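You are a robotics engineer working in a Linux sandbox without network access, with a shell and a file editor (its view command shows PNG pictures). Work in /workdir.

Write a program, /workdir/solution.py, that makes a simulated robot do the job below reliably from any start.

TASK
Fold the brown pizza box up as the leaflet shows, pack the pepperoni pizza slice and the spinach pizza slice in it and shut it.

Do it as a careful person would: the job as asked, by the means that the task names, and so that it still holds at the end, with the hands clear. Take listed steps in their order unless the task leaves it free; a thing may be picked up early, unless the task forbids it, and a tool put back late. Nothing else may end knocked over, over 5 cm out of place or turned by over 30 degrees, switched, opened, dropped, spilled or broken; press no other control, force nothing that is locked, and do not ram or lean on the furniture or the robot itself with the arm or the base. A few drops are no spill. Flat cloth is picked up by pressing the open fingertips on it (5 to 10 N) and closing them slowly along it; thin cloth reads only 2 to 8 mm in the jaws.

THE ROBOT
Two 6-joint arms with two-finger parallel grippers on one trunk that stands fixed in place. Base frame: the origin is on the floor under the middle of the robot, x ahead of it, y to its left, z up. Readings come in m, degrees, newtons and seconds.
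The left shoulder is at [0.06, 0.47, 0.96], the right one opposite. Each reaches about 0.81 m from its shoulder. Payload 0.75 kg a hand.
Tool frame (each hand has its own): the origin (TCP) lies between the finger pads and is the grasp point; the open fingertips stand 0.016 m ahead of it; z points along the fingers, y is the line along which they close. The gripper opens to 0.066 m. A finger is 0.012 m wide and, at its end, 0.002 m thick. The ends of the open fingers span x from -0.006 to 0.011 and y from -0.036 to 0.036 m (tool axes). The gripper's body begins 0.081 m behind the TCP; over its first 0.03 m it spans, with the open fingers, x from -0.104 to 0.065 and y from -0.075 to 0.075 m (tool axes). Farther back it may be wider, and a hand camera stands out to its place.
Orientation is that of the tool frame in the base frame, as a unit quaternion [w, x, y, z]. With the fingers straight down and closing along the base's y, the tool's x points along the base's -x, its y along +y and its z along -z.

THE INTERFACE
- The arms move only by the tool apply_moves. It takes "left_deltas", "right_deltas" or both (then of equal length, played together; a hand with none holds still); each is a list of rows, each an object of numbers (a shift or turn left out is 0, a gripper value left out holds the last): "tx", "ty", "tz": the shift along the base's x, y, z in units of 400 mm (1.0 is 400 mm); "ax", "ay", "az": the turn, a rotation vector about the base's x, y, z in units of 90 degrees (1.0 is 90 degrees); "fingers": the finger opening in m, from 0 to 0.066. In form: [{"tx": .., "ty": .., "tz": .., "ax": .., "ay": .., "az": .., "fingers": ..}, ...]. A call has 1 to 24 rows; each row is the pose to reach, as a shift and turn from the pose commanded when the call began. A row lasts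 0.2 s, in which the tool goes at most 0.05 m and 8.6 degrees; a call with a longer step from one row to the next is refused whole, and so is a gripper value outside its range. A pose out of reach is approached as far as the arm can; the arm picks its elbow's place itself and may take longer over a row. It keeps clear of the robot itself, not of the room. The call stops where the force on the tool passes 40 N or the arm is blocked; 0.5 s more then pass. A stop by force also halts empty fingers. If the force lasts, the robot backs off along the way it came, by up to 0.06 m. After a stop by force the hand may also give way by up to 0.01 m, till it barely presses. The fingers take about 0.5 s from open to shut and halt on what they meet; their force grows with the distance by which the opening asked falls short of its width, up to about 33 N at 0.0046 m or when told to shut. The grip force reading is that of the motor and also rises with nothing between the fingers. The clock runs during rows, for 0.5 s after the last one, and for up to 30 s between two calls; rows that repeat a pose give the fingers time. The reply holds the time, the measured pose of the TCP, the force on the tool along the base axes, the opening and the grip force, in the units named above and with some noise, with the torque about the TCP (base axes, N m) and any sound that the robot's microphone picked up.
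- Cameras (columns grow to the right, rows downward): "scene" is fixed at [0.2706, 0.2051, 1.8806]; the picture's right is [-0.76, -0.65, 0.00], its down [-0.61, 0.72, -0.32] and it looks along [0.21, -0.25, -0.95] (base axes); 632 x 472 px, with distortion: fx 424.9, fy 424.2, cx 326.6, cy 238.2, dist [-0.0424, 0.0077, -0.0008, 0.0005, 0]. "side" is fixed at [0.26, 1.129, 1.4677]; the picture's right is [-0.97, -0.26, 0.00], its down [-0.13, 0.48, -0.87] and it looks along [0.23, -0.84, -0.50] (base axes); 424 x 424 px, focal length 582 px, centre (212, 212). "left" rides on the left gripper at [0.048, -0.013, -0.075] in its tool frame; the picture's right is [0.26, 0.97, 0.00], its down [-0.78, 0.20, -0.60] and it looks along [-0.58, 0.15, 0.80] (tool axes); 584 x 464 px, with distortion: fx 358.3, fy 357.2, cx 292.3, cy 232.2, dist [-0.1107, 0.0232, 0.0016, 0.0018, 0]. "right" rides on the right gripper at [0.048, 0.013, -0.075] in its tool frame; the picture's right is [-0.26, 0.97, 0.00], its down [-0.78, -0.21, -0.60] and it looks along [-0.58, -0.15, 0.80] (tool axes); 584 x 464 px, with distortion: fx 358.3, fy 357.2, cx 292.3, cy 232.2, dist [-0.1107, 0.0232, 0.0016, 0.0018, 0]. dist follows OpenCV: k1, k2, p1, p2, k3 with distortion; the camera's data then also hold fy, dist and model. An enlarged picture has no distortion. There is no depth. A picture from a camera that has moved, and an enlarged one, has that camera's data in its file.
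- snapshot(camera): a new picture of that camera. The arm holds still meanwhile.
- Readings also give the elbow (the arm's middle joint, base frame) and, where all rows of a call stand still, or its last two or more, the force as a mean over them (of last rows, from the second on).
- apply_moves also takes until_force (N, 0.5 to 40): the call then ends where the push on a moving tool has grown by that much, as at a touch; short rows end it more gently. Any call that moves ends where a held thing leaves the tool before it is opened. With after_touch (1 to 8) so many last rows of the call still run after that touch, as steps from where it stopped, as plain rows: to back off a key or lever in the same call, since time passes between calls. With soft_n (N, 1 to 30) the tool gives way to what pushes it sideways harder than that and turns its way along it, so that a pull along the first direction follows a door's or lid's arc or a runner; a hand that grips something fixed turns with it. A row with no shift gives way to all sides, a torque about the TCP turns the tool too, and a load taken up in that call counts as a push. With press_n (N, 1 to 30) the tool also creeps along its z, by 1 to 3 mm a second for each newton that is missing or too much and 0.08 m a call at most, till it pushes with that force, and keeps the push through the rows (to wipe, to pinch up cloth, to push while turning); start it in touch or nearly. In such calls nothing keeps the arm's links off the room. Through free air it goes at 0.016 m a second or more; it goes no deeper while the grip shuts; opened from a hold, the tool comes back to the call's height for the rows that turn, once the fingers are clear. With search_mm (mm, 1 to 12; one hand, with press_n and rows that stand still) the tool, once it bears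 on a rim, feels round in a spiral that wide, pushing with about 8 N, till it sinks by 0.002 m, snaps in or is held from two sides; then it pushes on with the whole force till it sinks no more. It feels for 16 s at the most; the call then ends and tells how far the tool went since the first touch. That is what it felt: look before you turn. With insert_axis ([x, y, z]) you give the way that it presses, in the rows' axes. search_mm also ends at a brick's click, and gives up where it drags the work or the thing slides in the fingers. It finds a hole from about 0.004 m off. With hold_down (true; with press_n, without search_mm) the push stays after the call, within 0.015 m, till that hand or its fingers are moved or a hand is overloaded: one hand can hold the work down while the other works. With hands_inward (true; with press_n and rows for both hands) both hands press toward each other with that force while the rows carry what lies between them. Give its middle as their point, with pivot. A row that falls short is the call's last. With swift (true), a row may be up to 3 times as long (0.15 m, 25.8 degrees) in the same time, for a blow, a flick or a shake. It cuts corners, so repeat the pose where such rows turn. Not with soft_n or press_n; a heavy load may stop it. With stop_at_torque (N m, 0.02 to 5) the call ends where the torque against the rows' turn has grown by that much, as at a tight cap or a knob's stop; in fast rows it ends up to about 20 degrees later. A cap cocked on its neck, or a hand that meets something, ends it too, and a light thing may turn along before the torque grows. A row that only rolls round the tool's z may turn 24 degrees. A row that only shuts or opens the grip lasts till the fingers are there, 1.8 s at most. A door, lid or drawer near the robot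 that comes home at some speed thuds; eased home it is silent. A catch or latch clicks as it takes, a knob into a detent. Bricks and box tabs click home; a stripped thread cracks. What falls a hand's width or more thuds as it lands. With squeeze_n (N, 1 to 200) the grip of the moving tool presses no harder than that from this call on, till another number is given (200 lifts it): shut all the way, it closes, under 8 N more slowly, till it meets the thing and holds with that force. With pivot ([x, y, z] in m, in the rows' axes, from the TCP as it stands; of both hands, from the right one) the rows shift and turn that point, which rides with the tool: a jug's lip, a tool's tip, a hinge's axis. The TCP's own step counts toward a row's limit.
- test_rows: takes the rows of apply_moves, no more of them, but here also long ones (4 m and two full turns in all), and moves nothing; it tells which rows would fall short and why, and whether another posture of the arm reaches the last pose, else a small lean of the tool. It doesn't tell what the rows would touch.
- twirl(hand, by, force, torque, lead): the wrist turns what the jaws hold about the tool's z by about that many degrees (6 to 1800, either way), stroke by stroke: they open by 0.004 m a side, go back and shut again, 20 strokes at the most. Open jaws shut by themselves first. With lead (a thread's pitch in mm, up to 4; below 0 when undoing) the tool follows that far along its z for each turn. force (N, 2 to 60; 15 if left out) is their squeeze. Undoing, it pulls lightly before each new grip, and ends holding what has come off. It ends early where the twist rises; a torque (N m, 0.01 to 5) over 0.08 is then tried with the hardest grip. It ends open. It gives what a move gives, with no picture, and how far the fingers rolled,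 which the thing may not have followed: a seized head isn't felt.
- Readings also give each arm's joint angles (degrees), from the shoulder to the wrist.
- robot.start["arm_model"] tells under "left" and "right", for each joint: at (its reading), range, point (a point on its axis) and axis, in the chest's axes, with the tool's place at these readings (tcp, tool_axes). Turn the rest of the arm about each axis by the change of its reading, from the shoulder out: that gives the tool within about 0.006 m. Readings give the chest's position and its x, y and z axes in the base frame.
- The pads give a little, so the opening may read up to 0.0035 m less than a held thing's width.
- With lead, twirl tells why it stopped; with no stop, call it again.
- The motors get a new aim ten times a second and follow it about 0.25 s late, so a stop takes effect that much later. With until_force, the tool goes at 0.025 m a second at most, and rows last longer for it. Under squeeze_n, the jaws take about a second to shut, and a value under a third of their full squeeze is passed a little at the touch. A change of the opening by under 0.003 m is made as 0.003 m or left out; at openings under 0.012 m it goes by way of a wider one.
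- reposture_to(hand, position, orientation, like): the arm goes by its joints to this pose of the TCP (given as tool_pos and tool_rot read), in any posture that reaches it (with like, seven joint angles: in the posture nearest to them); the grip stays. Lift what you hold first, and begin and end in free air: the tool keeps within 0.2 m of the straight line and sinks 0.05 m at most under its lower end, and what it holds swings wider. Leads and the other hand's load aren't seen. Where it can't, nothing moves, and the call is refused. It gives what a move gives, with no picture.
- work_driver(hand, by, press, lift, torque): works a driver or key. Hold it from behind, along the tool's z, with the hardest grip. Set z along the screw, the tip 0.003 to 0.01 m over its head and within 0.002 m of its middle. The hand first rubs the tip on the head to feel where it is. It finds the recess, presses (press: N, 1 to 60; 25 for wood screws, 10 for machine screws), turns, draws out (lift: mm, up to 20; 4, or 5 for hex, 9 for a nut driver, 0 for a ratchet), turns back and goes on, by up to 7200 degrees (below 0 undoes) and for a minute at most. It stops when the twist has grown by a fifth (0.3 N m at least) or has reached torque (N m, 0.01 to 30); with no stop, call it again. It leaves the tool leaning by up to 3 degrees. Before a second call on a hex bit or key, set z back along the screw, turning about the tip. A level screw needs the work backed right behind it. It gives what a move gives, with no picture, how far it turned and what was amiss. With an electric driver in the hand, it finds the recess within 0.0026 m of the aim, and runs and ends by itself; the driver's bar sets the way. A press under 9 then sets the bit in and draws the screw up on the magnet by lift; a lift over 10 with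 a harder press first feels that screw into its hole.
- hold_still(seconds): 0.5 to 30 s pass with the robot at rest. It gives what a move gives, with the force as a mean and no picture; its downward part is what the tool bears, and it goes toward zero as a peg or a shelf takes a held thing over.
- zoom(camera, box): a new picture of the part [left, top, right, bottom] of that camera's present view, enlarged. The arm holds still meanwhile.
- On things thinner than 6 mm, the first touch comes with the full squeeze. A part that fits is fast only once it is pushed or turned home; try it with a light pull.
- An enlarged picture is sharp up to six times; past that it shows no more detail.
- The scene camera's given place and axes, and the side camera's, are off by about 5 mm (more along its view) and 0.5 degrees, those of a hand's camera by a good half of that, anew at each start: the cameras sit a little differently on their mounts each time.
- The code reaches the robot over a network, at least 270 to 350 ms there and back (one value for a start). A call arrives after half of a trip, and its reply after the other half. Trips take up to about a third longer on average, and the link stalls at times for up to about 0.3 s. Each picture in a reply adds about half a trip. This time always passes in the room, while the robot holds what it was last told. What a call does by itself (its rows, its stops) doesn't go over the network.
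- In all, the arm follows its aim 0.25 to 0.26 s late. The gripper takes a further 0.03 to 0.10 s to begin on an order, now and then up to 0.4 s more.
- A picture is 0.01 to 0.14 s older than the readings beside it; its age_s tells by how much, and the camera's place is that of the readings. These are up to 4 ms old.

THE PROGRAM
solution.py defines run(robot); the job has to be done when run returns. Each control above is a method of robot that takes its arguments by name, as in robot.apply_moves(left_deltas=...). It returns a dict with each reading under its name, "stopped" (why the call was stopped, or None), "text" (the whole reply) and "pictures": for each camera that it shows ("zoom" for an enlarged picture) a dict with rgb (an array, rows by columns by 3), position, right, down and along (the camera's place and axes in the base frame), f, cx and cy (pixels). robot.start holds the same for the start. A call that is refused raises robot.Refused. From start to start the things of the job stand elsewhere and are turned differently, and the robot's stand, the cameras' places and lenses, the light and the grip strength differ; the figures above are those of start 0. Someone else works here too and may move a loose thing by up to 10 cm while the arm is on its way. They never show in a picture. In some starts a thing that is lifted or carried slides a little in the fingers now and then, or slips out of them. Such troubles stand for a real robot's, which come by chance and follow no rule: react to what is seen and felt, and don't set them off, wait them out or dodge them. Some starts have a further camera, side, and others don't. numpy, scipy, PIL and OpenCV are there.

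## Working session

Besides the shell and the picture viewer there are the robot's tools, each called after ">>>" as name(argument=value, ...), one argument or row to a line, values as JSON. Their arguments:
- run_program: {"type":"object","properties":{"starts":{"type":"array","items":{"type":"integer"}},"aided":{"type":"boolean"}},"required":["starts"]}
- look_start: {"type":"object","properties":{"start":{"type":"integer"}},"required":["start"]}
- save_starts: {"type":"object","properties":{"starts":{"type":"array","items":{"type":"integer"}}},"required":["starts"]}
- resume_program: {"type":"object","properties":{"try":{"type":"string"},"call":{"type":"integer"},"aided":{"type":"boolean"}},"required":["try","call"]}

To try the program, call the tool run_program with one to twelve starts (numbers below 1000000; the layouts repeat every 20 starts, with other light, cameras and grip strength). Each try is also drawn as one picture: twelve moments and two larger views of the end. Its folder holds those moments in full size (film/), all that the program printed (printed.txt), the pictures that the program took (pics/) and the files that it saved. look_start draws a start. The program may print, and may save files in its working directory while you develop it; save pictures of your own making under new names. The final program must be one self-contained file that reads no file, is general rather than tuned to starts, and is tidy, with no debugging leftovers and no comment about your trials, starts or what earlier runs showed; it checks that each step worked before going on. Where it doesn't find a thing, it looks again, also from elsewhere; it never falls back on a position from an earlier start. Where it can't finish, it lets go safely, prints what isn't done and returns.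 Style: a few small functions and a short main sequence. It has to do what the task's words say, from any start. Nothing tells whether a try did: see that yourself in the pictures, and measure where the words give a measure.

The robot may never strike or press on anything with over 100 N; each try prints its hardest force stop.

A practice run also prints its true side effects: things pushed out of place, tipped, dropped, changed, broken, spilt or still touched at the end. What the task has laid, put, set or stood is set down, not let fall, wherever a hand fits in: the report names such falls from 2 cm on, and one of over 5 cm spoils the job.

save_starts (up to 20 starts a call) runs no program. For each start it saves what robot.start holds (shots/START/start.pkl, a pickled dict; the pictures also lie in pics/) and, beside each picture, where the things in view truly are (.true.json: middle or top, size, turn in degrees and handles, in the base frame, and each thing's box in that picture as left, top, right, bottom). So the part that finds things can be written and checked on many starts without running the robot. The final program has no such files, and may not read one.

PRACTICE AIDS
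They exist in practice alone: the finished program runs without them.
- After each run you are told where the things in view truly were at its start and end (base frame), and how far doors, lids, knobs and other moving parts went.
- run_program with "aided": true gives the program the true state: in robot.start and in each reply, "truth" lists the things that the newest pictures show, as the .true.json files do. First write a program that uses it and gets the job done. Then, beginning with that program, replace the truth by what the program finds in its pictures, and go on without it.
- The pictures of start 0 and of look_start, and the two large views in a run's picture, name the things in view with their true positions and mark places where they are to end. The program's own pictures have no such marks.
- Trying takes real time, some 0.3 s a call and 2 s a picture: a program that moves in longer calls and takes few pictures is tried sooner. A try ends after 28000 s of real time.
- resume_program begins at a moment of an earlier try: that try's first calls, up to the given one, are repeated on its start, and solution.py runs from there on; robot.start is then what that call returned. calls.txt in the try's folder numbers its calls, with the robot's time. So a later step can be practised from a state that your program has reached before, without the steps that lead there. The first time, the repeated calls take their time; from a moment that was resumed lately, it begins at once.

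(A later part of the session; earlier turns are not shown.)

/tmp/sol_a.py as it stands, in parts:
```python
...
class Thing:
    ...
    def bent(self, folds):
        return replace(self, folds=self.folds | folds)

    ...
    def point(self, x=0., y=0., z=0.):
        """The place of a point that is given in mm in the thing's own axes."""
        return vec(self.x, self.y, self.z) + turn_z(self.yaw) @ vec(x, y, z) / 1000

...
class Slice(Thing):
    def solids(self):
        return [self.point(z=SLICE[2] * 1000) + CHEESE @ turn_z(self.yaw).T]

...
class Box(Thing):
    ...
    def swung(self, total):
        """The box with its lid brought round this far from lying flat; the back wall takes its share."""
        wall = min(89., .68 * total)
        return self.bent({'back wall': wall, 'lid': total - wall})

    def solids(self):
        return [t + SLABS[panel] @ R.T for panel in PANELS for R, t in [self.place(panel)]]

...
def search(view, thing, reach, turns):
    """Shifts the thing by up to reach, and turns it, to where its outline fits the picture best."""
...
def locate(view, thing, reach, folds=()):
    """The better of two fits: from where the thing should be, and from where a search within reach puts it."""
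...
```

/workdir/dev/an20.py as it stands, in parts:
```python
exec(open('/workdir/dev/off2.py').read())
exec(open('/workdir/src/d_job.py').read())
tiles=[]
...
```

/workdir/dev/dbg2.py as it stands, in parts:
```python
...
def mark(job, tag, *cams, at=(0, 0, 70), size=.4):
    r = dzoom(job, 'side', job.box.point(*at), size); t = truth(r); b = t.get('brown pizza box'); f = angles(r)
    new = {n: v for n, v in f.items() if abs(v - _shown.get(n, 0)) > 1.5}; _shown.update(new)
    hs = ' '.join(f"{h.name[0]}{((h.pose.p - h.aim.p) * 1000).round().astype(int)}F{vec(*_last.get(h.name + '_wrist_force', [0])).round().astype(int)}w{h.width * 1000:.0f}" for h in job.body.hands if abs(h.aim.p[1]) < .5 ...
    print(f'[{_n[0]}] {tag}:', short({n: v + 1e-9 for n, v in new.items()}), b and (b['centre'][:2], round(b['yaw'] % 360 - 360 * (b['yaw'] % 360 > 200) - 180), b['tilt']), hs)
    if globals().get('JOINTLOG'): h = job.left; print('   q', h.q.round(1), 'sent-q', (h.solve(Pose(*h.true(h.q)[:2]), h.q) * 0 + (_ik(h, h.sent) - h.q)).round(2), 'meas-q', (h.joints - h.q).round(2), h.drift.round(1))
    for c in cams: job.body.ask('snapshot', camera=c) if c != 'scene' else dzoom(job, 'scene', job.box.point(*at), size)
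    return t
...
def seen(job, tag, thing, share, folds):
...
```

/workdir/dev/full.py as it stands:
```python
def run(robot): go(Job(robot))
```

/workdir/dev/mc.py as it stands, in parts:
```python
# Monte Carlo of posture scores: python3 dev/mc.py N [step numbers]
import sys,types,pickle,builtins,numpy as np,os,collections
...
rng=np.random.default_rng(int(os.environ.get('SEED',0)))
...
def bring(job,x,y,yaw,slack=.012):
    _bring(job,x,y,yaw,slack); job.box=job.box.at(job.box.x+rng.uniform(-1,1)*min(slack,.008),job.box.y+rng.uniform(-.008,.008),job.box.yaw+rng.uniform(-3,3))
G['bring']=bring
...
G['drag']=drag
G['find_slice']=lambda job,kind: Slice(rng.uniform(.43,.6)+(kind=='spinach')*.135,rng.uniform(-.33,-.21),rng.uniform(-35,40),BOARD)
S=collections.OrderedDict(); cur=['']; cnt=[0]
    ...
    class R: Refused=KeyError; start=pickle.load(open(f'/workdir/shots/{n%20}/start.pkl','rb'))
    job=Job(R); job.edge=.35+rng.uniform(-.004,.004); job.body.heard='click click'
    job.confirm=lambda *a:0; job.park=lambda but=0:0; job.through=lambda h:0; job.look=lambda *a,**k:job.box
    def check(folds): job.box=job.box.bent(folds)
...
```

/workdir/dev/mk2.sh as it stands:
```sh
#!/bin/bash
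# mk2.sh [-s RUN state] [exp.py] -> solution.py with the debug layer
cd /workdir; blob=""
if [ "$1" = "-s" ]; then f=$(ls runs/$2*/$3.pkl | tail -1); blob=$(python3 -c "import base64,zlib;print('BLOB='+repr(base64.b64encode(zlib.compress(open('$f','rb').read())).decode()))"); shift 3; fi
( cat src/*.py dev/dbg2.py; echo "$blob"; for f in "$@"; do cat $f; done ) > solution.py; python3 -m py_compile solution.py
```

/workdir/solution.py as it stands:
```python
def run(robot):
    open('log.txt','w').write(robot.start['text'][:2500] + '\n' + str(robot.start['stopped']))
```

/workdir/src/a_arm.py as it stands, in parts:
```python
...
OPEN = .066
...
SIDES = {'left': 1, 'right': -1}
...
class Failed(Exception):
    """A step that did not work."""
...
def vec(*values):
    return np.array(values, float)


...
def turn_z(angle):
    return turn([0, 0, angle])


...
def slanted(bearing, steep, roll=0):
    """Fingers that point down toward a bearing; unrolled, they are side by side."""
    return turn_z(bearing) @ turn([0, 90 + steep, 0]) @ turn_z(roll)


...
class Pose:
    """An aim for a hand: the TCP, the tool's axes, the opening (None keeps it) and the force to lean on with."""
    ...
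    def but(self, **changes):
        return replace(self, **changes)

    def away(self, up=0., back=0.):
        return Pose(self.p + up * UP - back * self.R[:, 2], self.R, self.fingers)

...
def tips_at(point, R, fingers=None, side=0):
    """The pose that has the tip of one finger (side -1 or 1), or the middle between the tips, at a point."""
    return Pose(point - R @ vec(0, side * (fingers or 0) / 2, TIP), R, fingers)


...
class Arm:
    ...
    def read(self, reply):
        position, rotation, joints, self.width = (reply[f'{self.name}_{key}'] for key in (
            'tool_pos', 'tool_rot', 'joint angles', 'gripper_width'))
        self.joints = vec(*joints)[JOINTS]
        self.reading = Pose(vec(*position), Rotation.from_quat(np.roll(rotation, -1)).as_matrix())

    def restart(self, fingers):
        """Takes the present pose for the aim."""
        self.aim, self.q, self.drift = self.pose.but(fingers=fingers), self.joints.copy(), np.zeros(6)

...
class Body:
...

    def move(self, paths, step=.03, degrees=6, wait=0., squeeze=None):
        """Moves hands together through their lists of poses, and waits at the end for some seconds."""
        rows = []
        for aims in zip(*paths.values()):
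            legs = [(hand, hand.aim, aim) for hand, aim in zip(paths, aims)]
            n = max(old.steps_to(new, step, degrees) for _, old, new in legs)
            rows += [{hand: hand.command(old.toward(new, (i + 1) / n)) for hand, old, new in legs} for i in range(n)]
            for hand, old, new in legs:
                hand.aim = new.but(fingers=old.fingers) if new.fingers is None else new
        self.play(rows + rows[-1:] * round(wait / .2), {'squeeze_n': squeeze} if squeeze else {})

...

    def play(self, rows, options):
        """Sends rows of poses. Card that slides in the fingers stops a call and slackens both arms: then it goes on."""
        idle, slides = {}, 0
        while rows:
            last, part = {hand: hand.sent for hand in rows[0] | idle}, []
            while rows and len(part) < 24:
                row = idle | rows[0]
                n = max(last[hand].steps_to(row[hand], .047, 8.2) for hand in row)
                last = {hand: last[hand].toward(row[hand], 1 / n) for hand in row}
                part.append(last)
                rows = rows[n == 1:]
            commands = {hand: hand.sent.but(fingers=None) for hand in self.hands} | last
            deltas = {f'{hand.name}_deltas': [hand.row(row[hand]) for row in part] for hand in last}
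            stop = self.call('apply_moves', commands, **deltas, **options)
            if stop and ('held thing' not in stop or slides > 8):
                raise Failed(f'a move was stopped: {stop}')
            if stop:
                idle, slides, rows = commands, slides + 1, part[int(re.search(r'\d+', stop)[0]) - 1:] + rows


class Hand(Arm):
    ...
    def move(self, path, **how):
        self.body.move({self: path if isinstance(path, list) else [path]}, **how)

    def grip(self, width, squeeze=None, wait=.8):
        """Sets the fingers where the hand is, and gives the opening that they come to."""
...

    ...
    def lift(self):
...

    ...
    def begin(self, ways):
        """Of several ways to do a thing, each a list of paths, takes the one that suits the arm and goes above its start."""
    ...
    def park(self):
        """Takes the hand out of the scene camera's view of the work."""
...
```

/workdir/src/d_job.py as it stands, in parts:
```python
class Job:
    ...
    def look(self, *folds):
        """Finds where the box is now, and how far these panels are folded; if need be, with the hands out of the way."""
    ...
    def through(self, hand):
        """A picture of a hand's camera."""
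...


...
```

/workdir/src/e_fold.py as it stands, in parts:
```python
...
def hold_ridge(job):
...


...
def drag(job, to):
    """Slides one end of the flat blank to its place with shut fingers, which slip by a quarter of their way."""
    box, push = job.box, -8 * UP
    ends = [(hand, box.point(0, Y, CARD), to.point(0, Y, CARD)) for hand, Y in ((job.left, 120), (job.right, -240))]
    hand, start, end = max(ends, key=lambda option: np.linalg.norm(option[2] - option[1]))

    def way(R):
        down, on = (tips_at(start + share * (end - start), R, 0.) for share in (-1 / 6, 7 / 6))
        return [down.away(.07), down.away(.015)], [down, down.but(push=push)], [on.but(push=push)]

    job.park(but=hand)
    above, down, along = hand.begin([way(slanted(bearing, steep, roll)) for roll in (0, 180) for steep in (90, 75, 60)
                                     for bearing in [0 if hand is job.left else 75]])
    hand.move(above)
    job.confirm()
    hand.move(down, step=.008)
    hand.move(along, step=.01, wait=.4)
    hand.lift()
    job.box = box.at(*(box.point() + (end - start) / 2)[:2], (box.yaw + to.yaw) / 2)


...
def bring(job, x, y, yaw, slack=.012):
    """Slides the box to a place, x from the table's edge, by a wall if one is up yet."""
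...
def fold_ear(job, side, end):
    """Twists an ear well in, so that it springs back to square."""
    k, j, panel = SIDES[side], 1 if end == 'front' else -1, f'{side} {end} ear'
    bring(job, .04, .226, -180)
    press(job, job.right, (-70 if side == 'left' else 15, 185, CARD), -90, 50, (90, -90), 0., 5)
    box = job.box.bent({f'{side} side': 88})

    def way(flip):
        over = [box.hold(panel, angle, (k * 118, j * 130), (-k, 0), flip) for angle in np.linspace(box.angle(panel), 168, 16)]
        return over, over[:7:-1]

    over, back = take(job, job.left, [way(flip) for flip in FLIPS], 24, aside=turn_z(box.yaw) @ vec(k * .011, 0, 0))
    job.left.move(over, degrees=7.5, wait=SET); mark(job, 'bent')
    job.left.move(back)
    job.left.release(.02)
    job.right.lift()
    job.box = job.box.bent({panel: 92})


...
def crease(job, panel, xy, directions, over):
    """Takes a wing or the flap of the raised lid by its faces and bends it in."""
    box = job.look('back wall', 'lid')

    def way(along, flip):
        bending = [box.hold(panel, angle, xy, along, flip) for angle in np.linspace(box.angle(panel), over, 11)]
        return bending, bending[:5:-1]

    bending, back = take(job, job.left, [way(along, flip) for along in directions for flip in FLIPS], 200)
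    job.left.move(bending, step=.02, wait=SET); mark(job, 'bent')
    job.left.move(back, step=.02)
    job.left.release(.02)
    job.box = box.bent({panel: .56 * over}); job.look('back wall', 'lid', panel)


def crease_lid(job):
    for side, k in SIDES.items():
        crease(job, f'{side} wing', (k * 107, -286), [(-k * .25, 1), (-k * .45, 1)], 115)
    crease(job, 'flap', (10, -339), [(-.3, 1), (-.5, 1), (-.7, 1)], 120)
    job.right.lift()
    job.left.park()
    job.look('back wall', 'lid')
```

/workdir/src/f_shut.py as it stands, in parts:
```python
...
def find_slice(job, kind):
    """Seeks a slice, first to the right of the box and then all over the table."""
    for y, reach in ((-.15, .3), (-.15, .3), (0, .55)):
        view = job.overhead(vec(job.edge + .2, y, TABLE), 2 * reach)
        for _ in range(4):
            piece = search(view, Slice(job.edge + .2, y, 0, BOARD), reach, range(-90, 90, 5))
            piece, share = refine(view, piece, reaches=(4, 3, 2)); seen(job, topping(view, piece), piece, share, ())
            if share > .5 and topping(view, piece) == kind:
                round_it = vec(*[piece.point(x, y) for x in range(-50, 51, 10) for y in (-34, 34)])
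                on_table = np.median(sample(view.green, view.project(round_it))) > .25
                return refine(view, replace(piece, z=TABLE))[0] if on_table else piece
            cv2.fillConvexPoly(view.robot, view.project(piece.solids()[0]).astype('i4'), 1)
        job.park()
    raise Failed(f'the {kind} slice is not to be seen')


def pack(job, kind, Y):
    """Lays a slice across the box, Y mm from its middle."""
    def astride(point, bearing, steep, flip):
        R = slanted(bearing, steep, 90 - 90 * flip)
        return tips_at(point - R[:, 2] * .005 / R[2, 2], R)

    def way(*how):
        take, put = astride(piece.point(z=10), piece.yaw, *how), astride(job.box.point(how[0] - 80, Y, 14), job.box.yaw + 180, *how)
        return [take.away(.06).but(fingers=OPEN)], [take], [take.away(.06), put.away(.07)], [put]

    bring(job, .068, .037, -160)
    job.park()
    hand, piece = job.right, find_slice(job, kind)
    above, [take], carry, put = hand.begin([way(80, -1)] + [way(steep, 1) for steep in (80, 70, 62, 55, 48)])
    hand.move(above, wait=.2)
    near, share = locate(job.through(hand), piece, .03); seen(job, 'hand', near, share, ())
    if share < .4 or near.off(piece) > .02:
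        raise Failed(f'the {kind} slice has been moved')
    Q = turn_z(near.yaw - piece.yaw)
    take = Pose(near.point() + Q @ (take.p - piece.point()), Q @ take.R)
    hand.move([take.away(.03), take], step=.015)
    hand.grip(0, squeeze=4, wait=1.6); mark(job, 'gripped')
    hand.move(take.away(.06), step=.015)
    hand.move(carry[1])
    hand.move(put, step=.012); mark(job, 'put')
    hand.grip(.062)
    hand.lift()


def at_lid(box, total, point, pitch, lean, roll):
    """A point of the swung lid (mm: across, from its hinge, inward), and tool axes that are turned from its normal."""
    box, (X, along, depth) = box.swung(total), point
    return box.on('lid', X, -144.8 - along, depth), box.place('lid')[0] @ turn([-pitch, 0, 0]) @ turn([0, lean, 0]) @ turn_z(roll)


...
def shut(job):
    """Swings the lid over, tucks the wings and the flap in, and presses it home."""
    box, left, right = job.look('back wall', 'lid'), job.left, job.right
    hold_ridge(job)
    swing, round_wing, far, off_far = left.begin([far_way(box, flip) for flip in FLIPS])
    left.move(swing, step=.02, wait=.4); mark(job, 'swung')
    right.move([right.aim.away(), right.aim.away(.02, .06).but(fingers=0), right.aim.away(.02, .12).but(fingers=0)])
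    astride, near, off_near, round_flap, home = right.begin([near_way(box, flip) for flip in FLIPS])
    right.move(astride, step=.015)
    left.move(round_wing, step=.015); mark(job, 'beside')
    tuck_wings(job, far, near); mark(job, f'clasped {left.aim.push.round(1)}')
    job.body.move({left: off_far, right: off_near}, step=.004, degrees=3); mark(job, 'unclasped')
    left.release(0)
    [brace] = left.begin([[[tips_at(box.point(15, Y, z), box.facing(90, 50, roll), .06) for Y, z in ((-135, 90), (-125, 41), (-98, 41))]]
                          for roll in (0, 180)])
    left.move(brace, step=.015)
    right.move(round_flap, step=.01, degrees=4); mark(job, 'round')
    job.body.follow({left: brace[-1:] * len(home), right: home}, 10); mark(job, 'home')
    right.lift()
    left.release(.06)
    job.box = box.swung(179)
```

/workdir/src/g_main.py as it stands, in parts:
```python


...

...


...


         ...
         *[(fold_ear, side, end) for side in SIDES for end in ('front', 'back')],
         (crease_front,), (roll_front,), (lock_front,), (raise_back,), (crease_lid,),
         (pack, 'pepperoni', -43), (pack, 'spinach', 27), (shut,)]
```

```bash
cd /workdir && python3 - <<'E'
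s=open('src/a_arm.py').read()
s=s.replace('''    def move(self, paths, step=.03, degrees=6, wait=0., squeeze=None):''','''    def move(self, paths, step=.03, degrees=6, wait=0., squeeze=None, slides=8):''')
s=s.replace("{'squeeze_n': squeeze} if squeeze else {})","{'squeeze_n': squeeze} if squeeze else {}, slides)")
s=s.replace('''    def play(self, rows, options):
        """Sends rows of poses. Card that slides in the fingers stops a call and slackens both arms: then it goes on."""
        idle, slides = {}, 0
''','''    def play(self, rows, options, slides):
        """Sends rows of poses. Card that slides in the fingers stops a call and slackens both arms: so often, it goes on."""
        idle = {}
''').replace("or slides > 8):","or not slides):").replace("commands, slides + 1, part","commands, slides - 1, part")
open('src/a_arm.py','w').write(s)

s=open('src/d_job.py').read()
s+="    job.body.obstacles.append(vec([job.edge, -1, 0], [2, 1, BOARD]))\n"
open('src/d_job.py','w').write(s)

s=open('src/e_fold.py').read()
s=s.replace('''    above, down, along = hand.begin([way(slanted(bearing, steep, roll)) for roll in (0, 180) for steep in (90, 75, 60)
                                     for bearing in [0 if hand is job.left else 75]])
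''','''    slants = (90, 0), (75, 0), (60, 0), (50, 0), (90, 180), (75, 180)
    above, down, along = hand.begin([way(slanted(0 if hand is job.left else 65, *slant)) for slant in slants])
''')
s=s.replace('''    job.right.lift()
    job.box = job.box.bent({panel: 92})
''','''    job.right.lift()
    job.check({panel: 92})
''')
s=s.replace('''    job.box = box.bent({panel: .56 * over}); job.look('back wall', 'lid', panel)


def crease_lid(job):
    for side, k in SIDES.items():
        crease(job, f'{side} wing', (k * 107, -286), [(-k * .25, 1), (-k * .45, 1)], 115)
    crease(job, 'flap', (10, -339), [(-.3, 1), (-.5, 1), (-.7, 1)], 120)
    job.right.lift()
    job.left.park()
    job.look('back wall', 'lid')
''','''    job.check({panel: .56 * over})


def crease_wing(job, side):
    k = SIDES[side]
    crease(job, f'{side} wing', (k * 107, -286), [(-k * .25, 1), (-k * .45, 1)], 115)


def crease_flap(job):
    crease(job, 'flap', (10, -339), [(-.3, 1), (-.5, 1), (-.7, 1)], 120)
    job.right.lift()
    job.left.park()
''')
s=s.replace('''    box = job.look('back wall', 'lid')

    def way(along, flip):''','''    if not job.right.aim.push.any():
        bring(job, .05, .09, -180)
        hold_ridge(job)
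    box = job.look('back wall', 'lid')

    def way(along, flip):''')
open('src/e_fold.py','w').write(s)

s=open('src/f_shut.py').read()
a=s.index('def pack('); b=s.index('def at_lid')
s=s[:a]+'''def in_box(box, piece):
    """Whether all of a slice lies within the walls."""
    return (abs((piece.solids()[0] - box.point()) @ turn_z(box.yaw))[:, :2] < .092).all()


def carry(hand, take, over, put):
    """Grips a slice lightly and takes it to its place; if it is held up on the way, it goes back."""
    hand.move([take.away(.03), take], step=.015)
    if not .036 < hand.grip(0, squeeze=4, wait=1.6) < .058:
        raise Failed('the fingers missed the slice')
    try:
        hand.move(take.away(.06), step=.015, slides=0)
        hand.move(over, slides=0)
        hand.move(put, step=.012, slides=0)
    except Failed:
        hand.restart(0)
        if hand.grip(0, wait=1.6) > .036:
            hand.move([hand.aim.away(over.p[2] - hand.aim.p[2]), take.away(.06), take], step=.015)
        raise


def pack(job, kind, Y):
    """Lays a slice across the box, Y mm from its middle."""
    def astride(point, bearing, steep, roll):
        R = slanted(bearing, steep, roll)
        return tips_at(point - R[:, 2] * .005 / R[2, 2], R)

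    def way(steep, roll):
        take = astride(piece.point(z=10), piece.yaw, steep, roll)
        put = astride(job.box.point(steep - 80, Y, 14), job.box.yaw + 180, steep, roll)
        return [take.away(.06).but(fingers=OPEN)], [take, take.away(.06), put.away(.07), put]

    bring(job, .068, .005, -160, slack=.02)
    job.park()
    hand, piece = job.right, find_slice(job, kind)
    if in_box(job.box, piece):
        return
    above, (take, _, over, put) = hand.begin([way(80, 180)] + [way(steep, 0) for steep in (80, 70, 62, 55, 48)])
    hand.move(above, wait=.2)
    near, share = locate(job.through(hand), piece, .03); seen(job, 'hand', near, share, ())
    if share < .4 or near.off(piece) > .025:
        raise Failed(f'the {kind} slice has been moved')
    Q = turn_z(near.yaw - piece.yaw)
    carry(hand, Pose(near.point() + Q @ (take.p - piece.point()), Q @ take.R), over, put); mark(job, 'put')
    hand.grip(.062)
    hand.lift()
    job.park()
    if not in_box(job.look(), find_slice(job, kind)):
        raise Failed(f'the {kind} slice is not in the box')


'''+s[b:]
s=s.replace('''    box, left, right = job.look('back wall', 'lid'), job.left, job.right
''','''    bring(job, .068, .037, -160, slack=.008)
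    job.park(but=job.right)
    box, left, right = job.look('back wall', 'lid'), job.left, job.right
''').replace('''    job.box = box.swung(179)
''','''    job.box = box.swung(179)
    job.park(); job.look('lid')
''')
s=s.replace("""        for _ in range(4):
            piece = search(view, Slice(job.edge + .2, y, 0, BOARD)""","""        for _ in range(4):
            piece = search(view, Slice(job.edge + .2, y, 0, BOARD)""")
open('src/f_shut.py','w').write(s)

s=open('src/g_main.py').read()
s=s.replace("(crease_lid,),","(crease_wing, 'left'), (crease_wing, 'right'), (crease_flap,),")
open('src/g_main.py','w').write(s)
s=open('dev/mc.py').read()
s=s.replace("G['find_slice']=","G['in_box']=lambda b,p,c=[0]: (c.__setitem__(0,c[0]+1),c[0]%2==0)[1]\nG['find_slice']=").replace("job.body.heard='click click'","job.body.heard='click click'; job.body.obstacles.append(vec([job.edge, -1, 0], [2, 1, BOARD]))")
s=s.replace("job.box.y+rng.uniform(-.008,.008),job.box.yaw+rng.uniform(-3,3)","job.box.y+rng.uniform(-.006,.006),job.box.yaw+rng.uniform(-2.5,2.5)")
open('dev/mc.py','w').write(s)
E
(LOW=.3 python3 dev/mc.py 8 0 1 2 3 4 5 6 7 8 9 10 11 12 > /tmp/a.txt &  time LOW=.3 python3 dev/mc.py 30 13 14 15 > /tmp/b.txt; wait); grep LOW /tmp/a.txt; cat /tmp/b.txt | cut -c1-230; dev/mk2.sh dev/full.py
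```

```text
LOW 0 fold_side left [-inf, -inf, -inf, -inf] free [0.8, 0.5, -inf, -inf] box 0.444 0.234 0 [0.306 0.208 0.831] [-0.1  0.3  0.1 -1.2  0.6  2.6  4.7 -3.5 -2.5] [0. 0. 0. 0. 0. 0.] nan
LOW 1 fold_side left [-inf, -inf, -inf, -inf] free [0.7, 0.4, -inf, -inf] box 0.437 0.191 -183 [0.3   0.223 0.831] [-0.1  0.3  0.1 -1.2  0.6  2.6  4.7 -3.5 -2.5] [0. 0. 0. 0. 0. 0.] nan
LOW 0 fold_side left [-inf, -inf, -inf, -inf] free [0.9, 0.6, -inf, -inf] box 0.440 0.235 2 [0.302 0.205 0.831] [ 1.1  0.7  0.3 -4.8  0.1  1.4  5.  -3.1  3.6] [0. 0. 0. 0. 0. 0.] nan
LOW 1 fold_side left [-inf, -inf, -inf, -inf] free [0.7, 0.4, -inf, -inf] box 0.434 0.193 -181 [0.296 0.221 0.831] [ 1.1  0.7  0.3 -4.8  0.1  1.4  5.  -3.1  3.6] [0. 0. 0. 0. 0. 0.] nan
LOW 0 fold_side left [-inf, -inf, -inf, -inf] free [0.8, 0.5, -inf, -inf] box 0.439 0.242 -1 [0.3   0.219 0.831] [-0.7  0.1  0.2  2.9 -0.   2.1  7.   5.8 -4.7] [0. 0. 0. 0. 0. 0.] nan
LOW 1 fold_side left [-inf, -inf, -inf, -inf] free [0.8, 0.5, -inf, -inf] box 0.437 0.195 -180 [0.298 0.221 0.831] [-0.7  0.1  0.2  2.9 -0.   2.1  7.   5.8 -4.7] [0. 0. 0. 0. 0. 0.] nan
LOW 0 fold_side left [-inf, -inf, -inf, -inf] free [0.6, 0.5, -inf, -inf] box 0.444 0.236 2 [0.306 0.205 0.831] [ 1.2 -0.6 -0.3 -1.   1.  -1.3 -3.1 -8.   1.5] [0. 0. 0. 0. 0. 0.] nan
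LOW 1 fold_side left [-inf, -inf, -inf, -inf] free [0.7, 0.4, -inf, -inf] box 0.436 0.196 -180 [0.298 0.222 0.831] [ 1.2 -0.6 -0.3 -1.   1.  -1.3 -3.1 -8.   1.5] [0. 0. 0. 0. 0. 0.] nan
LOW 0 fold_side left [-inf, -inf, -inf, -inf] free [0.8, 0.5, -inf, -inf] box 0.431 0.239 0 [0.293 0.213 0.831] [-0.5 -0.2 -0.5 -0.8 -0.   1.5 -3.1 -0.9 -2.8] [0. 0. 0. 0. 0. 0.] nan
LOW 1 fold_side left [-inf, -inf, -inf, -inf] free [0.8, 0.5, -inf, -inf] box 0.441 0.190 -180 [0.302 0.216 0.831] [-0.5 -0.2 -0.5 -0.8 -0.   1.5 -3.1 -0.9 -2.8] [0. 0. 0. 0. 0. 0.] nan
LOW 0 fold_side left [-inf, -inf, -inf, -inf] free [0.8, 0.6, -inf, -inf] box 0.442 0.231 -0 [0.304 0.207 0.831] [ 0.2  0.5 -0.1  0.9 -0.6  0.1 -1.5  1.5 -3. ] [0. 0. 0. 0. 0. 0.] nan
LOW 1 fold_side left [-inf, -inf, -inf, -inf] free [0.8, 0.5, -inf, -inf] box 0.435 0.187 -181 [0.297 0.214 0.831] [ 0.2  0.5 -0.1  0.9 -0.6  0.1 -1.5  1.5 -3. ] [0. 0. 0. 0. 0. 0.] nan
LOW 0 fold_side left [-inf, -inf, -inf, -inf] free [0.8, 0.5, -inf, -inf] box 0.436 0.236 -1 [0.297 0.213 0.831] [-0.7  0.2  0.4 -1.1 -0.4 -1.2  2.7  0.4  3.2] [0. 0. 0. 0. 0. 0.] nan
LOW 1 fold_side left [-inf, -inf, -inf, -inf] free [0.7, 0.4, -inf, -inf] box 0.432 0.192 -181 [0.294 0.22  0.831] [-0.7  0.2  0.4 -1.1 -0.4 -1.2  2.7  0.4  3.2] [0. 0. 0. 0. 0. 0.] nan
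LOW 0 fold_side left [-inf, -inf, -inf, -inf] free [0.7, 0.5, -inf, -inf] box 0.441 0.233 -2 [0.301 0.214 0.831] [-0.1 -0.2 -0.4 -2.   2.  -0.2  3.9 -6.5 -3.9] [0. 0. 0. 0. 0. 0.] nan
LOW 1 fold_side left [-inf, -inf, -inf, -inf] free [0.8, 0.5, -inf, -inf] box 0.435 0.186 -180 [0.297 0.21  0.831] [-0.1 -0.2 -0.4 -2.   2.  -0.2  3.9 -6.5 -3.9] [0. 0. 0. 0. 0. 0.] nan
LOW 14 pack right [-inf, -inf, -inf, -inf, -inf, 0.3] free [-inf, -inf, -inf, -inf, -inf, 0.4] box 0.422 0.000 -157 [ 0.728 -0.216  0.829] [ 0.3  0.5 -0.1  3.  -1.1  0.7  4.5  0.5 -1.5] [119.   1.  36. 107.  78.  86.] 24.945599394
LOW 14 pack right [-inf, -inf, -inf, -inf, -inf, -inf] free [-inf, -inf, -inf, -inf, -inf, -inf] box 0.416 -0.001 -159 [ 0.729 -0.237  0.833] [ -0.1  -0.5   0.4  -2.8  -1.2   1.2 -11.3   1.9  -1.2] [0. 0. 0. 0. 0. 0.] nan
13 0 take slide right score min 1.8 med 1.9 none 0 q5 min 64 med 69 {0: 27, 1: 3} [120   7  33 169  30  24]
13 1 pack <module> right score min 1.1 med 1.8 none 0 q5 min 20 med 27 {2: 22, 4: 4, 1: 2, 3: 2} [112   4  31  78  51  44]
14 1 pack <module> right score min -inf med 1.9 none 1 q5 min 21 med 29 {5: 6, 0: 1, 3: 10, 2: 2, 4: 9, 1: 2} [0 0 0 0 0 0]
15 0 take slide right score min 1.1 med 1.7 none 0 q5 min 63 med 67 {0: 30} [126   8  40 169  36 143]
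15 1 press hold_ridge right score min 1.9 med 1.9 none 0 q5 min 56 med 61 {0: 30} [137  14  44 136  45  70]
15 2 shut <module> left score min 1.7 med 1.8 none 0 q5 min 44 med 50 {0: 30} [143   7  31  63  52 106]
15 3 shut <module> right score min 1.0 med 1.7 none 0 q5 min 25 med 30 {1: 30} [ 98  11  30 133  37  50]
15 4 shut <module> left score min 0.7 med 1.1 none 0 q5 min 16 med 20 {0: 27, 1: 3} [133  42  45  30  65  34]/workdir/dev/mc.py:59: RuntimeWarning: All-NaN slice encountered
  print(*k,f'score min {sc.min():.1f} med {np.median(sc):.1f} none {np.isinf(sc).sum()} q5 min {np.nanmin(q5):.0f} med {np.nanmedian(q5):.0f}',dict(collections.Counter(x[2] for x in v)),room.round().astype(int))

real	0m41.244s
user	1m14.139s
sys	0m0.284s
```

```bash
cd /workdir && sed -i '/obstacles.append(vec(\[job.edge/d' src/d_job.py && sed -i 's/; job.body.obstacles.append(vec(\[job.edge, -1, 0\], \[2, 1, BOARD\]))//' dev/mc.py && LOW=.3 python3 dev/mc.py 2 | grep LOW; dev/mk2.sh dev/full.py
```

```text
LOW 14 pack right [-inf, -inf, -inf, -inf, -inf, 0.3] free [-inf, -inf, -inf, -inf, -inf, 0.4] box 0.422 0.000 -157 [ 0.728 -0.216  0.829] [ 0.3  0.5 -0.1  3.  -1.1  0.7  4.5  0.5 -1.5] [119.   1.  36. 107.  78.  86.] 24.945599394801377
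LOW 14 pack right [-inf, -inf, -inf, -inf, -inf, -inf] free [-inf, -inf, -inf, -inf, -inf, -inf] box 0.416 -0.001 -159 [ 0.729 -0.237  0.833] [ -0.1  -0.5   0.4  -2.8  -1.2   1.2 -11.3   1.9  -1.2] [0. 0. 0. 0. 0. 0.] nan
```

>>> run_program(
  starts=[0,1,4,16],
  aided=true,
)

```text
start 0: the program ran to its end; ended at 914 s after 449 calls; force stops 0; side effects: none; picture: runs/073_start0/film.png
truly, at the start (base frame, m): brown pizza box middle [0.493, 0.231, 0.741], turned 177.0 degrees; pepperoni pizza slice middle [0.587, -0.312, 0.763], turned -53.0 degrees; brown pizza box inside top [0.493, 0.229, 0.743], turned 177.0 degrees; spinach pizza slice middle [0.699, -0.235, 0.763], turned -60.0 degrees; brown pizza box right back ear middle [0.371, 0.118, 0.741], turned to 0.0 degrees (shut 90.0, open 0.0); brown pizza box right lid wing middle [0.373, -0.002, 0.741], turned to 0.0 degrees (shut 90.0, open 0.0); brown pizza box right side middle [0.378, 0.238, 0.741], turned to 0.0 degrees (shut 90.0, open 0.0); brown pizza box back wall middle [0.486, 0.11, 0.741], turned to -0.0 degrees (shut 90.0, open 0.0); brown pizza box lid middle [0.479, -0.005, 0.741], turned to 0.0 degrees (shut 90.0, open 0.0); brown pizza box right front ear middle [0.385, 0.36, 0.741], turned to -0.0 degrees (shut 90.0, open 0.0); brown pizza box lid flap middle [0.472, -0.116, 0.741], turned to 0.0 degrees (shut 90.0, open 0.0)
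truly, at the end (base frame, m): brown pizza box middle [0.42, -0.002, 0.741], turned 19.0 degrees; pepperoni pizza slice middle [0.395, 0.044, 0.754], turned -70.0 degrees; brown pizza box inside top [0.42, 0.0, 0.743], turned 19.0 degrees; spinach pizza slice middle [0.7, -0.235, 0.763], turned -60.0 degrees; serving board middle [0.644, -0.273, 0.746], turned -56.0 degrees; brown pizza box right front ear middle [0.51, -0.069, 0.766], turned to 89.6 degrees (shut 90.0, open 0.0); brown pizza box wall top middle [0.451, -0.09, 0.79], turned to 88.3 degrees (shut 90.0, open 0.0); brown pizza box front wall middle [0.452, -0.093, 0.766], turned to 89.4 degrees (shut 90.0, open 0.0); brown pizza box inner wall middle [0.45, -0.086, 0.766], turned to 90.8 degrees (shut 90.0, open 0.0); brown pizza box right side middle [0.507, 0.029, 0.766], turned to 89.2 degrees (shut 90.0, open 0.0); brown pizza box left front ear middle [0.392, -0.111, 0.766], turned to 89.6 degrees (shut 90.0, open 0.0); leaflet middle [0.825, 0.155, 0.873], turned -100.0 degrees; brown pizza box left side middle [0.334, -0.032, 0.766], turned to 89.2 degrees (shut 90.0, open 0.0); brown pizza box right back ear middle [0.451, 0.108, 0.766], turned to 90.0 degrees (shut 90.0, open 0.0); brown pizza box lid flap middle [0.347, 0.207, 0.942], turned to 68.2 degrees (shut 90.0, open 0.0)
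truly, parts that move: brown pizza box right back ear turns from 90 (shut) to 0 (open) degrees: 0 at the start, -13.3 to 157.2 on the way, 90 at the end; brown pizza box right lid wing turns from 90 (shut) to 0 (open) degrees: 0 at the start, -0.2 to 112.5 on the way, 64.8 at the end; brown pizza box right side turns from 90 (shut) to 0 (open) degrees: 0 at the start, 0 to 140.9 on the way, 89.2 at the end; brown pizza box back wall turns from 90 (shut) to 0 (open) degrees: -0 at the start, -0.5 to 86.8 on the way, 38.8 at the end; brown pizza box lid turns from 90 (shut) to 0 (open) degrees: 0 at the start, -1.1 to 42.3 on the way, 18.6 at the end; brown pizza box right front ear turns from 90 (shut) to 0 (open) degrees: -0 at the start, -13.4 to 158.5 on the way, 89.6 at the end; brown pizza box lid flap turns from 90 (shut) to 0 (open) degrees: 0 at the start, -9.9 to 118.2 on the way, 68.2 at the end; brown pizza box inner wall turns from 90 (shut) to 0 (open) degrees: 0 at the start, 0 to 108.9 on the way, 90.8 at the end

start 1: the program ran to its end; ended at 637 s after 324 calls; force stops 0; side effects: pizza box is still touched; pizza box front is still touched; pizza box inner is still touched; picture: runs/073_start1/film.png
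truly, at the start (base frame, m): brown pizza box middle [0.552, 0.247, 0.741], turned 168.0 degrees; pepperoni pizza slice middle [0.433, -0.236, 0.763], turned -91.0 degrees; brown pizza box inside top [0.552, 0.246, 0.743], turned 168.0 degrees; spinach pizza slice middle [0.568, -0.247, 0.763], turned -98.0 degrees; brown pizza box lid flap middle [0.481, -0.092, 0.741], turned to 0.0 degrees (shut 90.0, open 0.0); brown pizza box right lid wing middle [0.399, 0.035, 0.741], turned to 0.0 degrees (shut 90.0, open 0.0); serving board middle [0.501, -0.242, 0.746], turned -94.0 degrees; brown pizza box right side middle [0.439, 0.271, 0.741], turned to 0.0 degrees (shut 90.0, open 0.0); brown pizza box right back ear middle [0.414, 0.154, 0.741], turned to 0.0 degrees (shut 90.0, open 0.0); brown pizza box lid middle [0.504, 0.016, 0.741], turned to 0.0 degrees (shut 90.0, open 0.0); brown pizza box right front ear middle [0.464, 0.391, 0.741], turned to -0.0 degrees (shut 90.0, open 0.0); brown pizza box back wall middle [0.527, 0.129, 0.741], turned to -0.0 degrees (shut 90.0, open 0.0); brown pizza box left lid wing middle [0.606, -0.009, 0.741], turned to 0.0 degrees (shut 90.0, open 0.0); brown pizza box front wall middle [0.577, 0.366, 0.741], turned to -0.0 degrees (shut 90.0, open 0.0); brown pizza box wall top middle [0.583, 0.392, 0.741], turned to -0.0 degrees (shut 90.0, open 0.0); brown pizza box inner wall middle [0.588, 0.419, 0.741], turned to 0.0 degrees (shut 90.0, open 0.0)
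truly, at the end (base frame, m): brown pizza box middle [0.403, 0.076, 0.745], turned -8.0 degrees; pepperoni pizza slice middle [0.433, -0.236, 0.763], turned -91.0 degrees; brown pizza box inside top [0.403, 0.078, 0.747], turned -8.0 degrees; spinach pizza slice middle [0.568, -0.247, 0.763], turned -98.0 degrees; brown pizza box inner wall middle [0.392, -0.006, 0.775], turned to 83.7 degrees (shut 90.0, open 0.0); brown pizza box front wall middle [0.39, -0.019, 0.773], turned to 88.6 degrees (shut 90.0, open 0.0); brown pizza box wall top middle [0.39, -0.015, 0.797], turned to 82.2 degrees (shut 90.0, open 0.0); brown pizza box right front ear middle [0.452, -0.023, 0.773], turned to 89.6 degrees (shut 90.0, open 0.0); brown pizza box back wall middle [0.419, 0.196, 0.741], turned to 2.3 degrees (shut 90.0, open 0.0); brown pizza box left front ear middle [0.329, -0.007, 0.773], turned to 89.5 degrees (shut 90.0, open 0.0); brown pizza box right back ear middle [0.479, 0.162, 0.765], turned to 88.5 degrees (shut 90.0, open 0.0); brown pizza box left back ear middle [0.351, 0.179, 0.766], turned to 89.4 degrees (shut 90.0, open 0.0); brown pizza box right side middle [0.493, 0.065, 0.769], turned to 90.6 degrees (shut 90.0, open 0.0); brown pizza box left side middle [0.312, 0.09, 0.769], turned to 89.8 degrees (shut 90.0, open 0.0); brown pizza box lid middle [0.434, 0.311, 0.742], turned to -0.1 degrees (shut 90.0, open 0.0); brown pizza box right lid wing middle [0.54, 0.3, 0.742], turned to 0.6 degrees (shut 90.0, open 0.0)
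truly, parts that move: brown pizza box lid flap turns from 90 (shut) to 0 (open) degrees: 0 at the start, 0 to 0 on the way, 0 at the end; brown pizza box right lid wing turns from 90 (shut) to 0 (open) degrees: 0 at the start, -0.2 to 0.8 on the way, 0.6 at the end; brown pizza box right side turns from 90 (shut) to 0 (open) degrees: 0 at the start, 0 to 140.6 on the way, 90.6 at the end; brown pizza box right back ear turns from 90 (shut) to 0 (open) degrees: 0 at the start, -12.5 to 157.9 on the way, 88.5 at the end; brown pizza box lid turns from 90 (shut) to 0 (open) degrees: 0 at the start, -1 to 0.2 on the way, -0.1 at the end; brown pizza box right front ear turns from 90 (shut) to 0 (open) degrees: -0 at the start, -12.6 to 158.7 on the way, 89.6 at the end; brown pizza box back wall turns from 90 (shut) to 0 (open) degrees: -0 at the start, -0.9 to 2.3 on the way, 2.3 at the end; brown pizza box left lid wing turns from 90 (shut) to 0 (open) degrees: 0 at the start, 0 to 0.8 on the way, 0.6 at the end

start 4: the program ran to its end; ended at 188 s after 101 calls; force stops 1, the hardest at 40 N; side effects: pizza box lid is still touched; pizza box left dust is still touched; picture: runs/073_start4/film.png
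truly, at the start (base frame, m): brown pizza box middle [0.495, 0.246, 0.741], turned 156.0 degrees; pepperoni pizza slice middle [0.515, -0.286, 0.763], turned -72.0 degrees; brown pizza box inside top [0.495, 0.244, 0.743], turned 156.0 degrees; spinach pizza slice middle [0.646, -0.25, 0.763], turned -79.0 degrees; brown pizza box right lid wing middle [0.302, 0.069, 0.741], turned to 0.0 degrees (shut 90.0, open 0.0); brown pizza box right back ear middle [0.341, 0.182, 0.741], turned to 0.0 degrees (shut 90.0, open 0.0); brown pizza box lid middle [0.401, 0.029, 0.741], turned to 0.0 degrees (shut 90.0, open 0.0); brown pizza box back wall middle [0.447, 0.135, 0.741], turned to -0.0 degrees (shut 90.0, open 0.0); brown pizza box lid flap middle [0.356, -0.073, 0.741], turned to 0.0 degrees (shut 90.0, open 0.0); brown pizza box right side middle [0.389, 0.292, 0.741], turned to 0.0 degrees (shut 90.0, open 0.0); brown pizza box left lid wing middle [0.496, -0.016, 0.741], turned to 0.0 degrees (shut 90.0, open 0.0); brown pizza box left back ear middle [0.553, 0.089, 0.741], turned to 0.0 degrees (shut 90.0, open 0.0)
truly, at the end (base frame, m): brown pizza box middle [0.337, 0.267, 0.726], turned -176.0 degrees; pepperoni pizza slice middle [0.515, -0.286, 0.763], turned -72.0 degrees; brown pizza box inside top [0.336, 0.265, 0.727], turned -176.0 degrees; spinach pizza slice middle [0.646, -0.25, 0.763], turned -79.0 degrees; brown pizza box lid middle [0.343, 0.031, 0.734], turned to -0.0 degrees (shut 90.0, open 0.0); brown pizza box lid flap middle [0.346, -0.08, 0.738], turned to 0.2 degrees (shut 90.0, open 0.0); brown pizza box left lid wing middle [0.411, 0.032, 0.816], turned to -1.7 degrees (shut 90.0, open 0.0); brown pizza box right lid wing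 middle [0.276, 0.023, 0.653], turned to -0.0 degrees (shut 90.0, open 0.0); brown pizza box back wall middle [0.34, 0.146, 0.73], turned to 0.0 degrees (shut 90.0, open 0.0); brown pizza box left back ear middle [0.413, 0.152, 0.819], turned to 0.0 degrees (shut 90.0, open 0.0); brown pizza box right back ear middle [0.267, 0.142, 0.641], turned to 0.0 degrees (shut 90.0, open 0.0); brown pizza box left side middle [0.41, 0.272, 0.816], turned to 0.0 degrees (shut 90.0, open 0.0); brown pizza box right side middle [0.263, 0.262, 0.637], turned to 0.0 degrees (shut 90.0, open 0.0); brown pizza box left front ear middle [0.407, 0.394, 0.811], turned to 0.0 degrees (shut 90.0, open 0.0); brown pizza box front wall middle [0.333, 0.388, 0.722], turned to -0.0 degrees (shut 90.0, open 0.0); brown pizza box inner wall middle [0.332, 0.442, 0.72], turned to -0.0 degrees (shut 90.0, open 0.0)
truly, parts that move: brown pizza box right lid wing turns from 90 (shut) to 0 (open) degrees: 0 at the start, 0 to 0 on the way, -0 at the end; brown pizza box right back ear turns from 90 (shut) to 0 (open) degrees: 0 at the start, 0 to 0 on the way, 0 at the end; brown pizza box lid turns from 90 (shut) to 0 (open) degrees: 0 at the start, 0 to 0 on the way, -0 at the end; brown pizza box back wall turns from 90 (shut) to 0 (open) degrees: -0 at the start, -0 to -0 on the way, 0 at the end; brown pizza box lid flap turns from 90 (shut) to 0 (open) degrees: 0 at the start, 0 to 0.2 on the way, 0.2 at the end; brown pizza box right side turns from 90 (shut) to 0 (open) degrees: 0 at the start, 0 to 0 on the way, 0 at the end; brown pizza box left lid wing turns from 90 (shut) to 0 (open) degrees: 0 at the start, -1.8 to 0 on the way, -1.7 at the end; brown pizza box left back ear turns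 from 90 (shut) to 0 (open) degrees: 0 at the start, 0 to 0 on the way, 0 at the end

start 16: the program ran to its end; ended at 195 s after 102 calls; force stops 1, the hardest at 40 N; side effects: pizza box front is still touched; pizza box left front ear is still touched; picture: runs/073_start16/film.png
truly, at the start (base frame, m): brown pizza box middle [0.515, 0.257, 0.741], turned 152.0 degrees; pepperoni pizza slice middle [0.454, -0.224, 0.763], turned -106.0 degrees; brown pizza box inside top [0.514, 0.255, 0.743], turned 152.0 degrees; spinach pizza slice middle [0.583, -0.268, 0.763], turned -113.0 degrees; brown pizza box right side middle [0.413, 0.312, 0.741], turned to 0.0 degrees (shut 90.0, open 0.0); brown pizza box right front ear middle [0.472, 0.419, 0.741], turned to -0.0 degrees (shut 90.0, open 0.0); brown pizza box right back ear middle [0.356, 0.206, 0.741], turned to 0.0 degrees (shut 90.0, open 0.0); brown pizza box front wall middle [0.572, 0.363, 0.741], turned to -0.0 degrees (shut 90.0, open 0.0); brown pizza box back wall middle [0.458, 0.15, 0.741], turned to -0.0 degrees (shut 90.0, open 0.0); brown pizza box wall top middle [0.585, 0.387, 0.741], turned to -0.0 degrees (shut 90.0, open 0.0); brown pizza box inner wall middle [0.598, 0.411, 0.741], turned to 0.0 degrees (shut 90.0, open 0.0); brown pizza box left side middle [0.617, 0.202, 0.741], turned to 0.0 degrees (shut 90.0, open 0.0); brown pizza box left front ear middle [0.675, 0.309, 0.741], turned to -0.0 degrees (shut 90.0, open 0.0); brown pizza box left back ear middle [0.56, 0.096, 0.741], turned to 0.0 degrees (shut 90.0, open 0.0); brown pizza box right lid wing middle [0.308, 0.096, 0.741], turned to 0.0 degrees (shut 90.0, open 0.0); brown pizza box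 lid middle [0.403, 0.049, 0.741], turned to 0.0 degrees (shut 90.0, open 0.0)
truly, at the end (base frame, m): brown pizza box middle [0.314, -0.088, 0.183], turned 60.0 degrees; pepperoni pizza slice middle [0.454, -0.224, 0.763], turned -106.0 degrees; spinach pizza slice middle [0.583, -0.268, 0.763], turned -113.0 degrees; serving board middle [0.518, -0.246, 0.746], turned -109.0 degrees; brown pizza box left front ear middle [0.248, -0.01, 0.317], turned to 0.1 degrees (shut 90.0, open 0.0)
truly, parts that move: brown pizza box right side turns from 90 (shut) to 0 (open) degrees: 0 at the start, 0 to 0.1 on the way, 0.1 at the end; brown pizza box right front ear turns from 90 (shut) to 0 (open) degrees: -0 at the start, -0 to 0.1 on the way, 0.1 at the end; brown pizza box right back ear turns from 90 (shut) to 0 (open) degrees: 0 at the start, 0 to 0 on the way, -0 at the end; brown pizza box front wall turns from 90 (shut) to 0 (open) degrees: -0 at the start, -0 to -0 on the way, -0 at the end; brown pizza box back wall turns from 90 (shut) to 0 (open) degrees: -0 at the start, -0.1 to 0.5 on the way, 0.5 at the end; brown pizza box wall top turns from 90 (shut) to 0 (open) degrees: -0 at the start, -0 to 0.4 on the way, 0.4 at the end; brown pizza box inner wall turns from 90 (shut) to 0 (open) degrees: 0 at the start, 0 to 0 on the way, -0 at the end; brown pizza box left side turns from 90 (shut) to 0 (open) degrees: 0 at the start, 0 to 0.1 on the way, 0.1 at the end
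```

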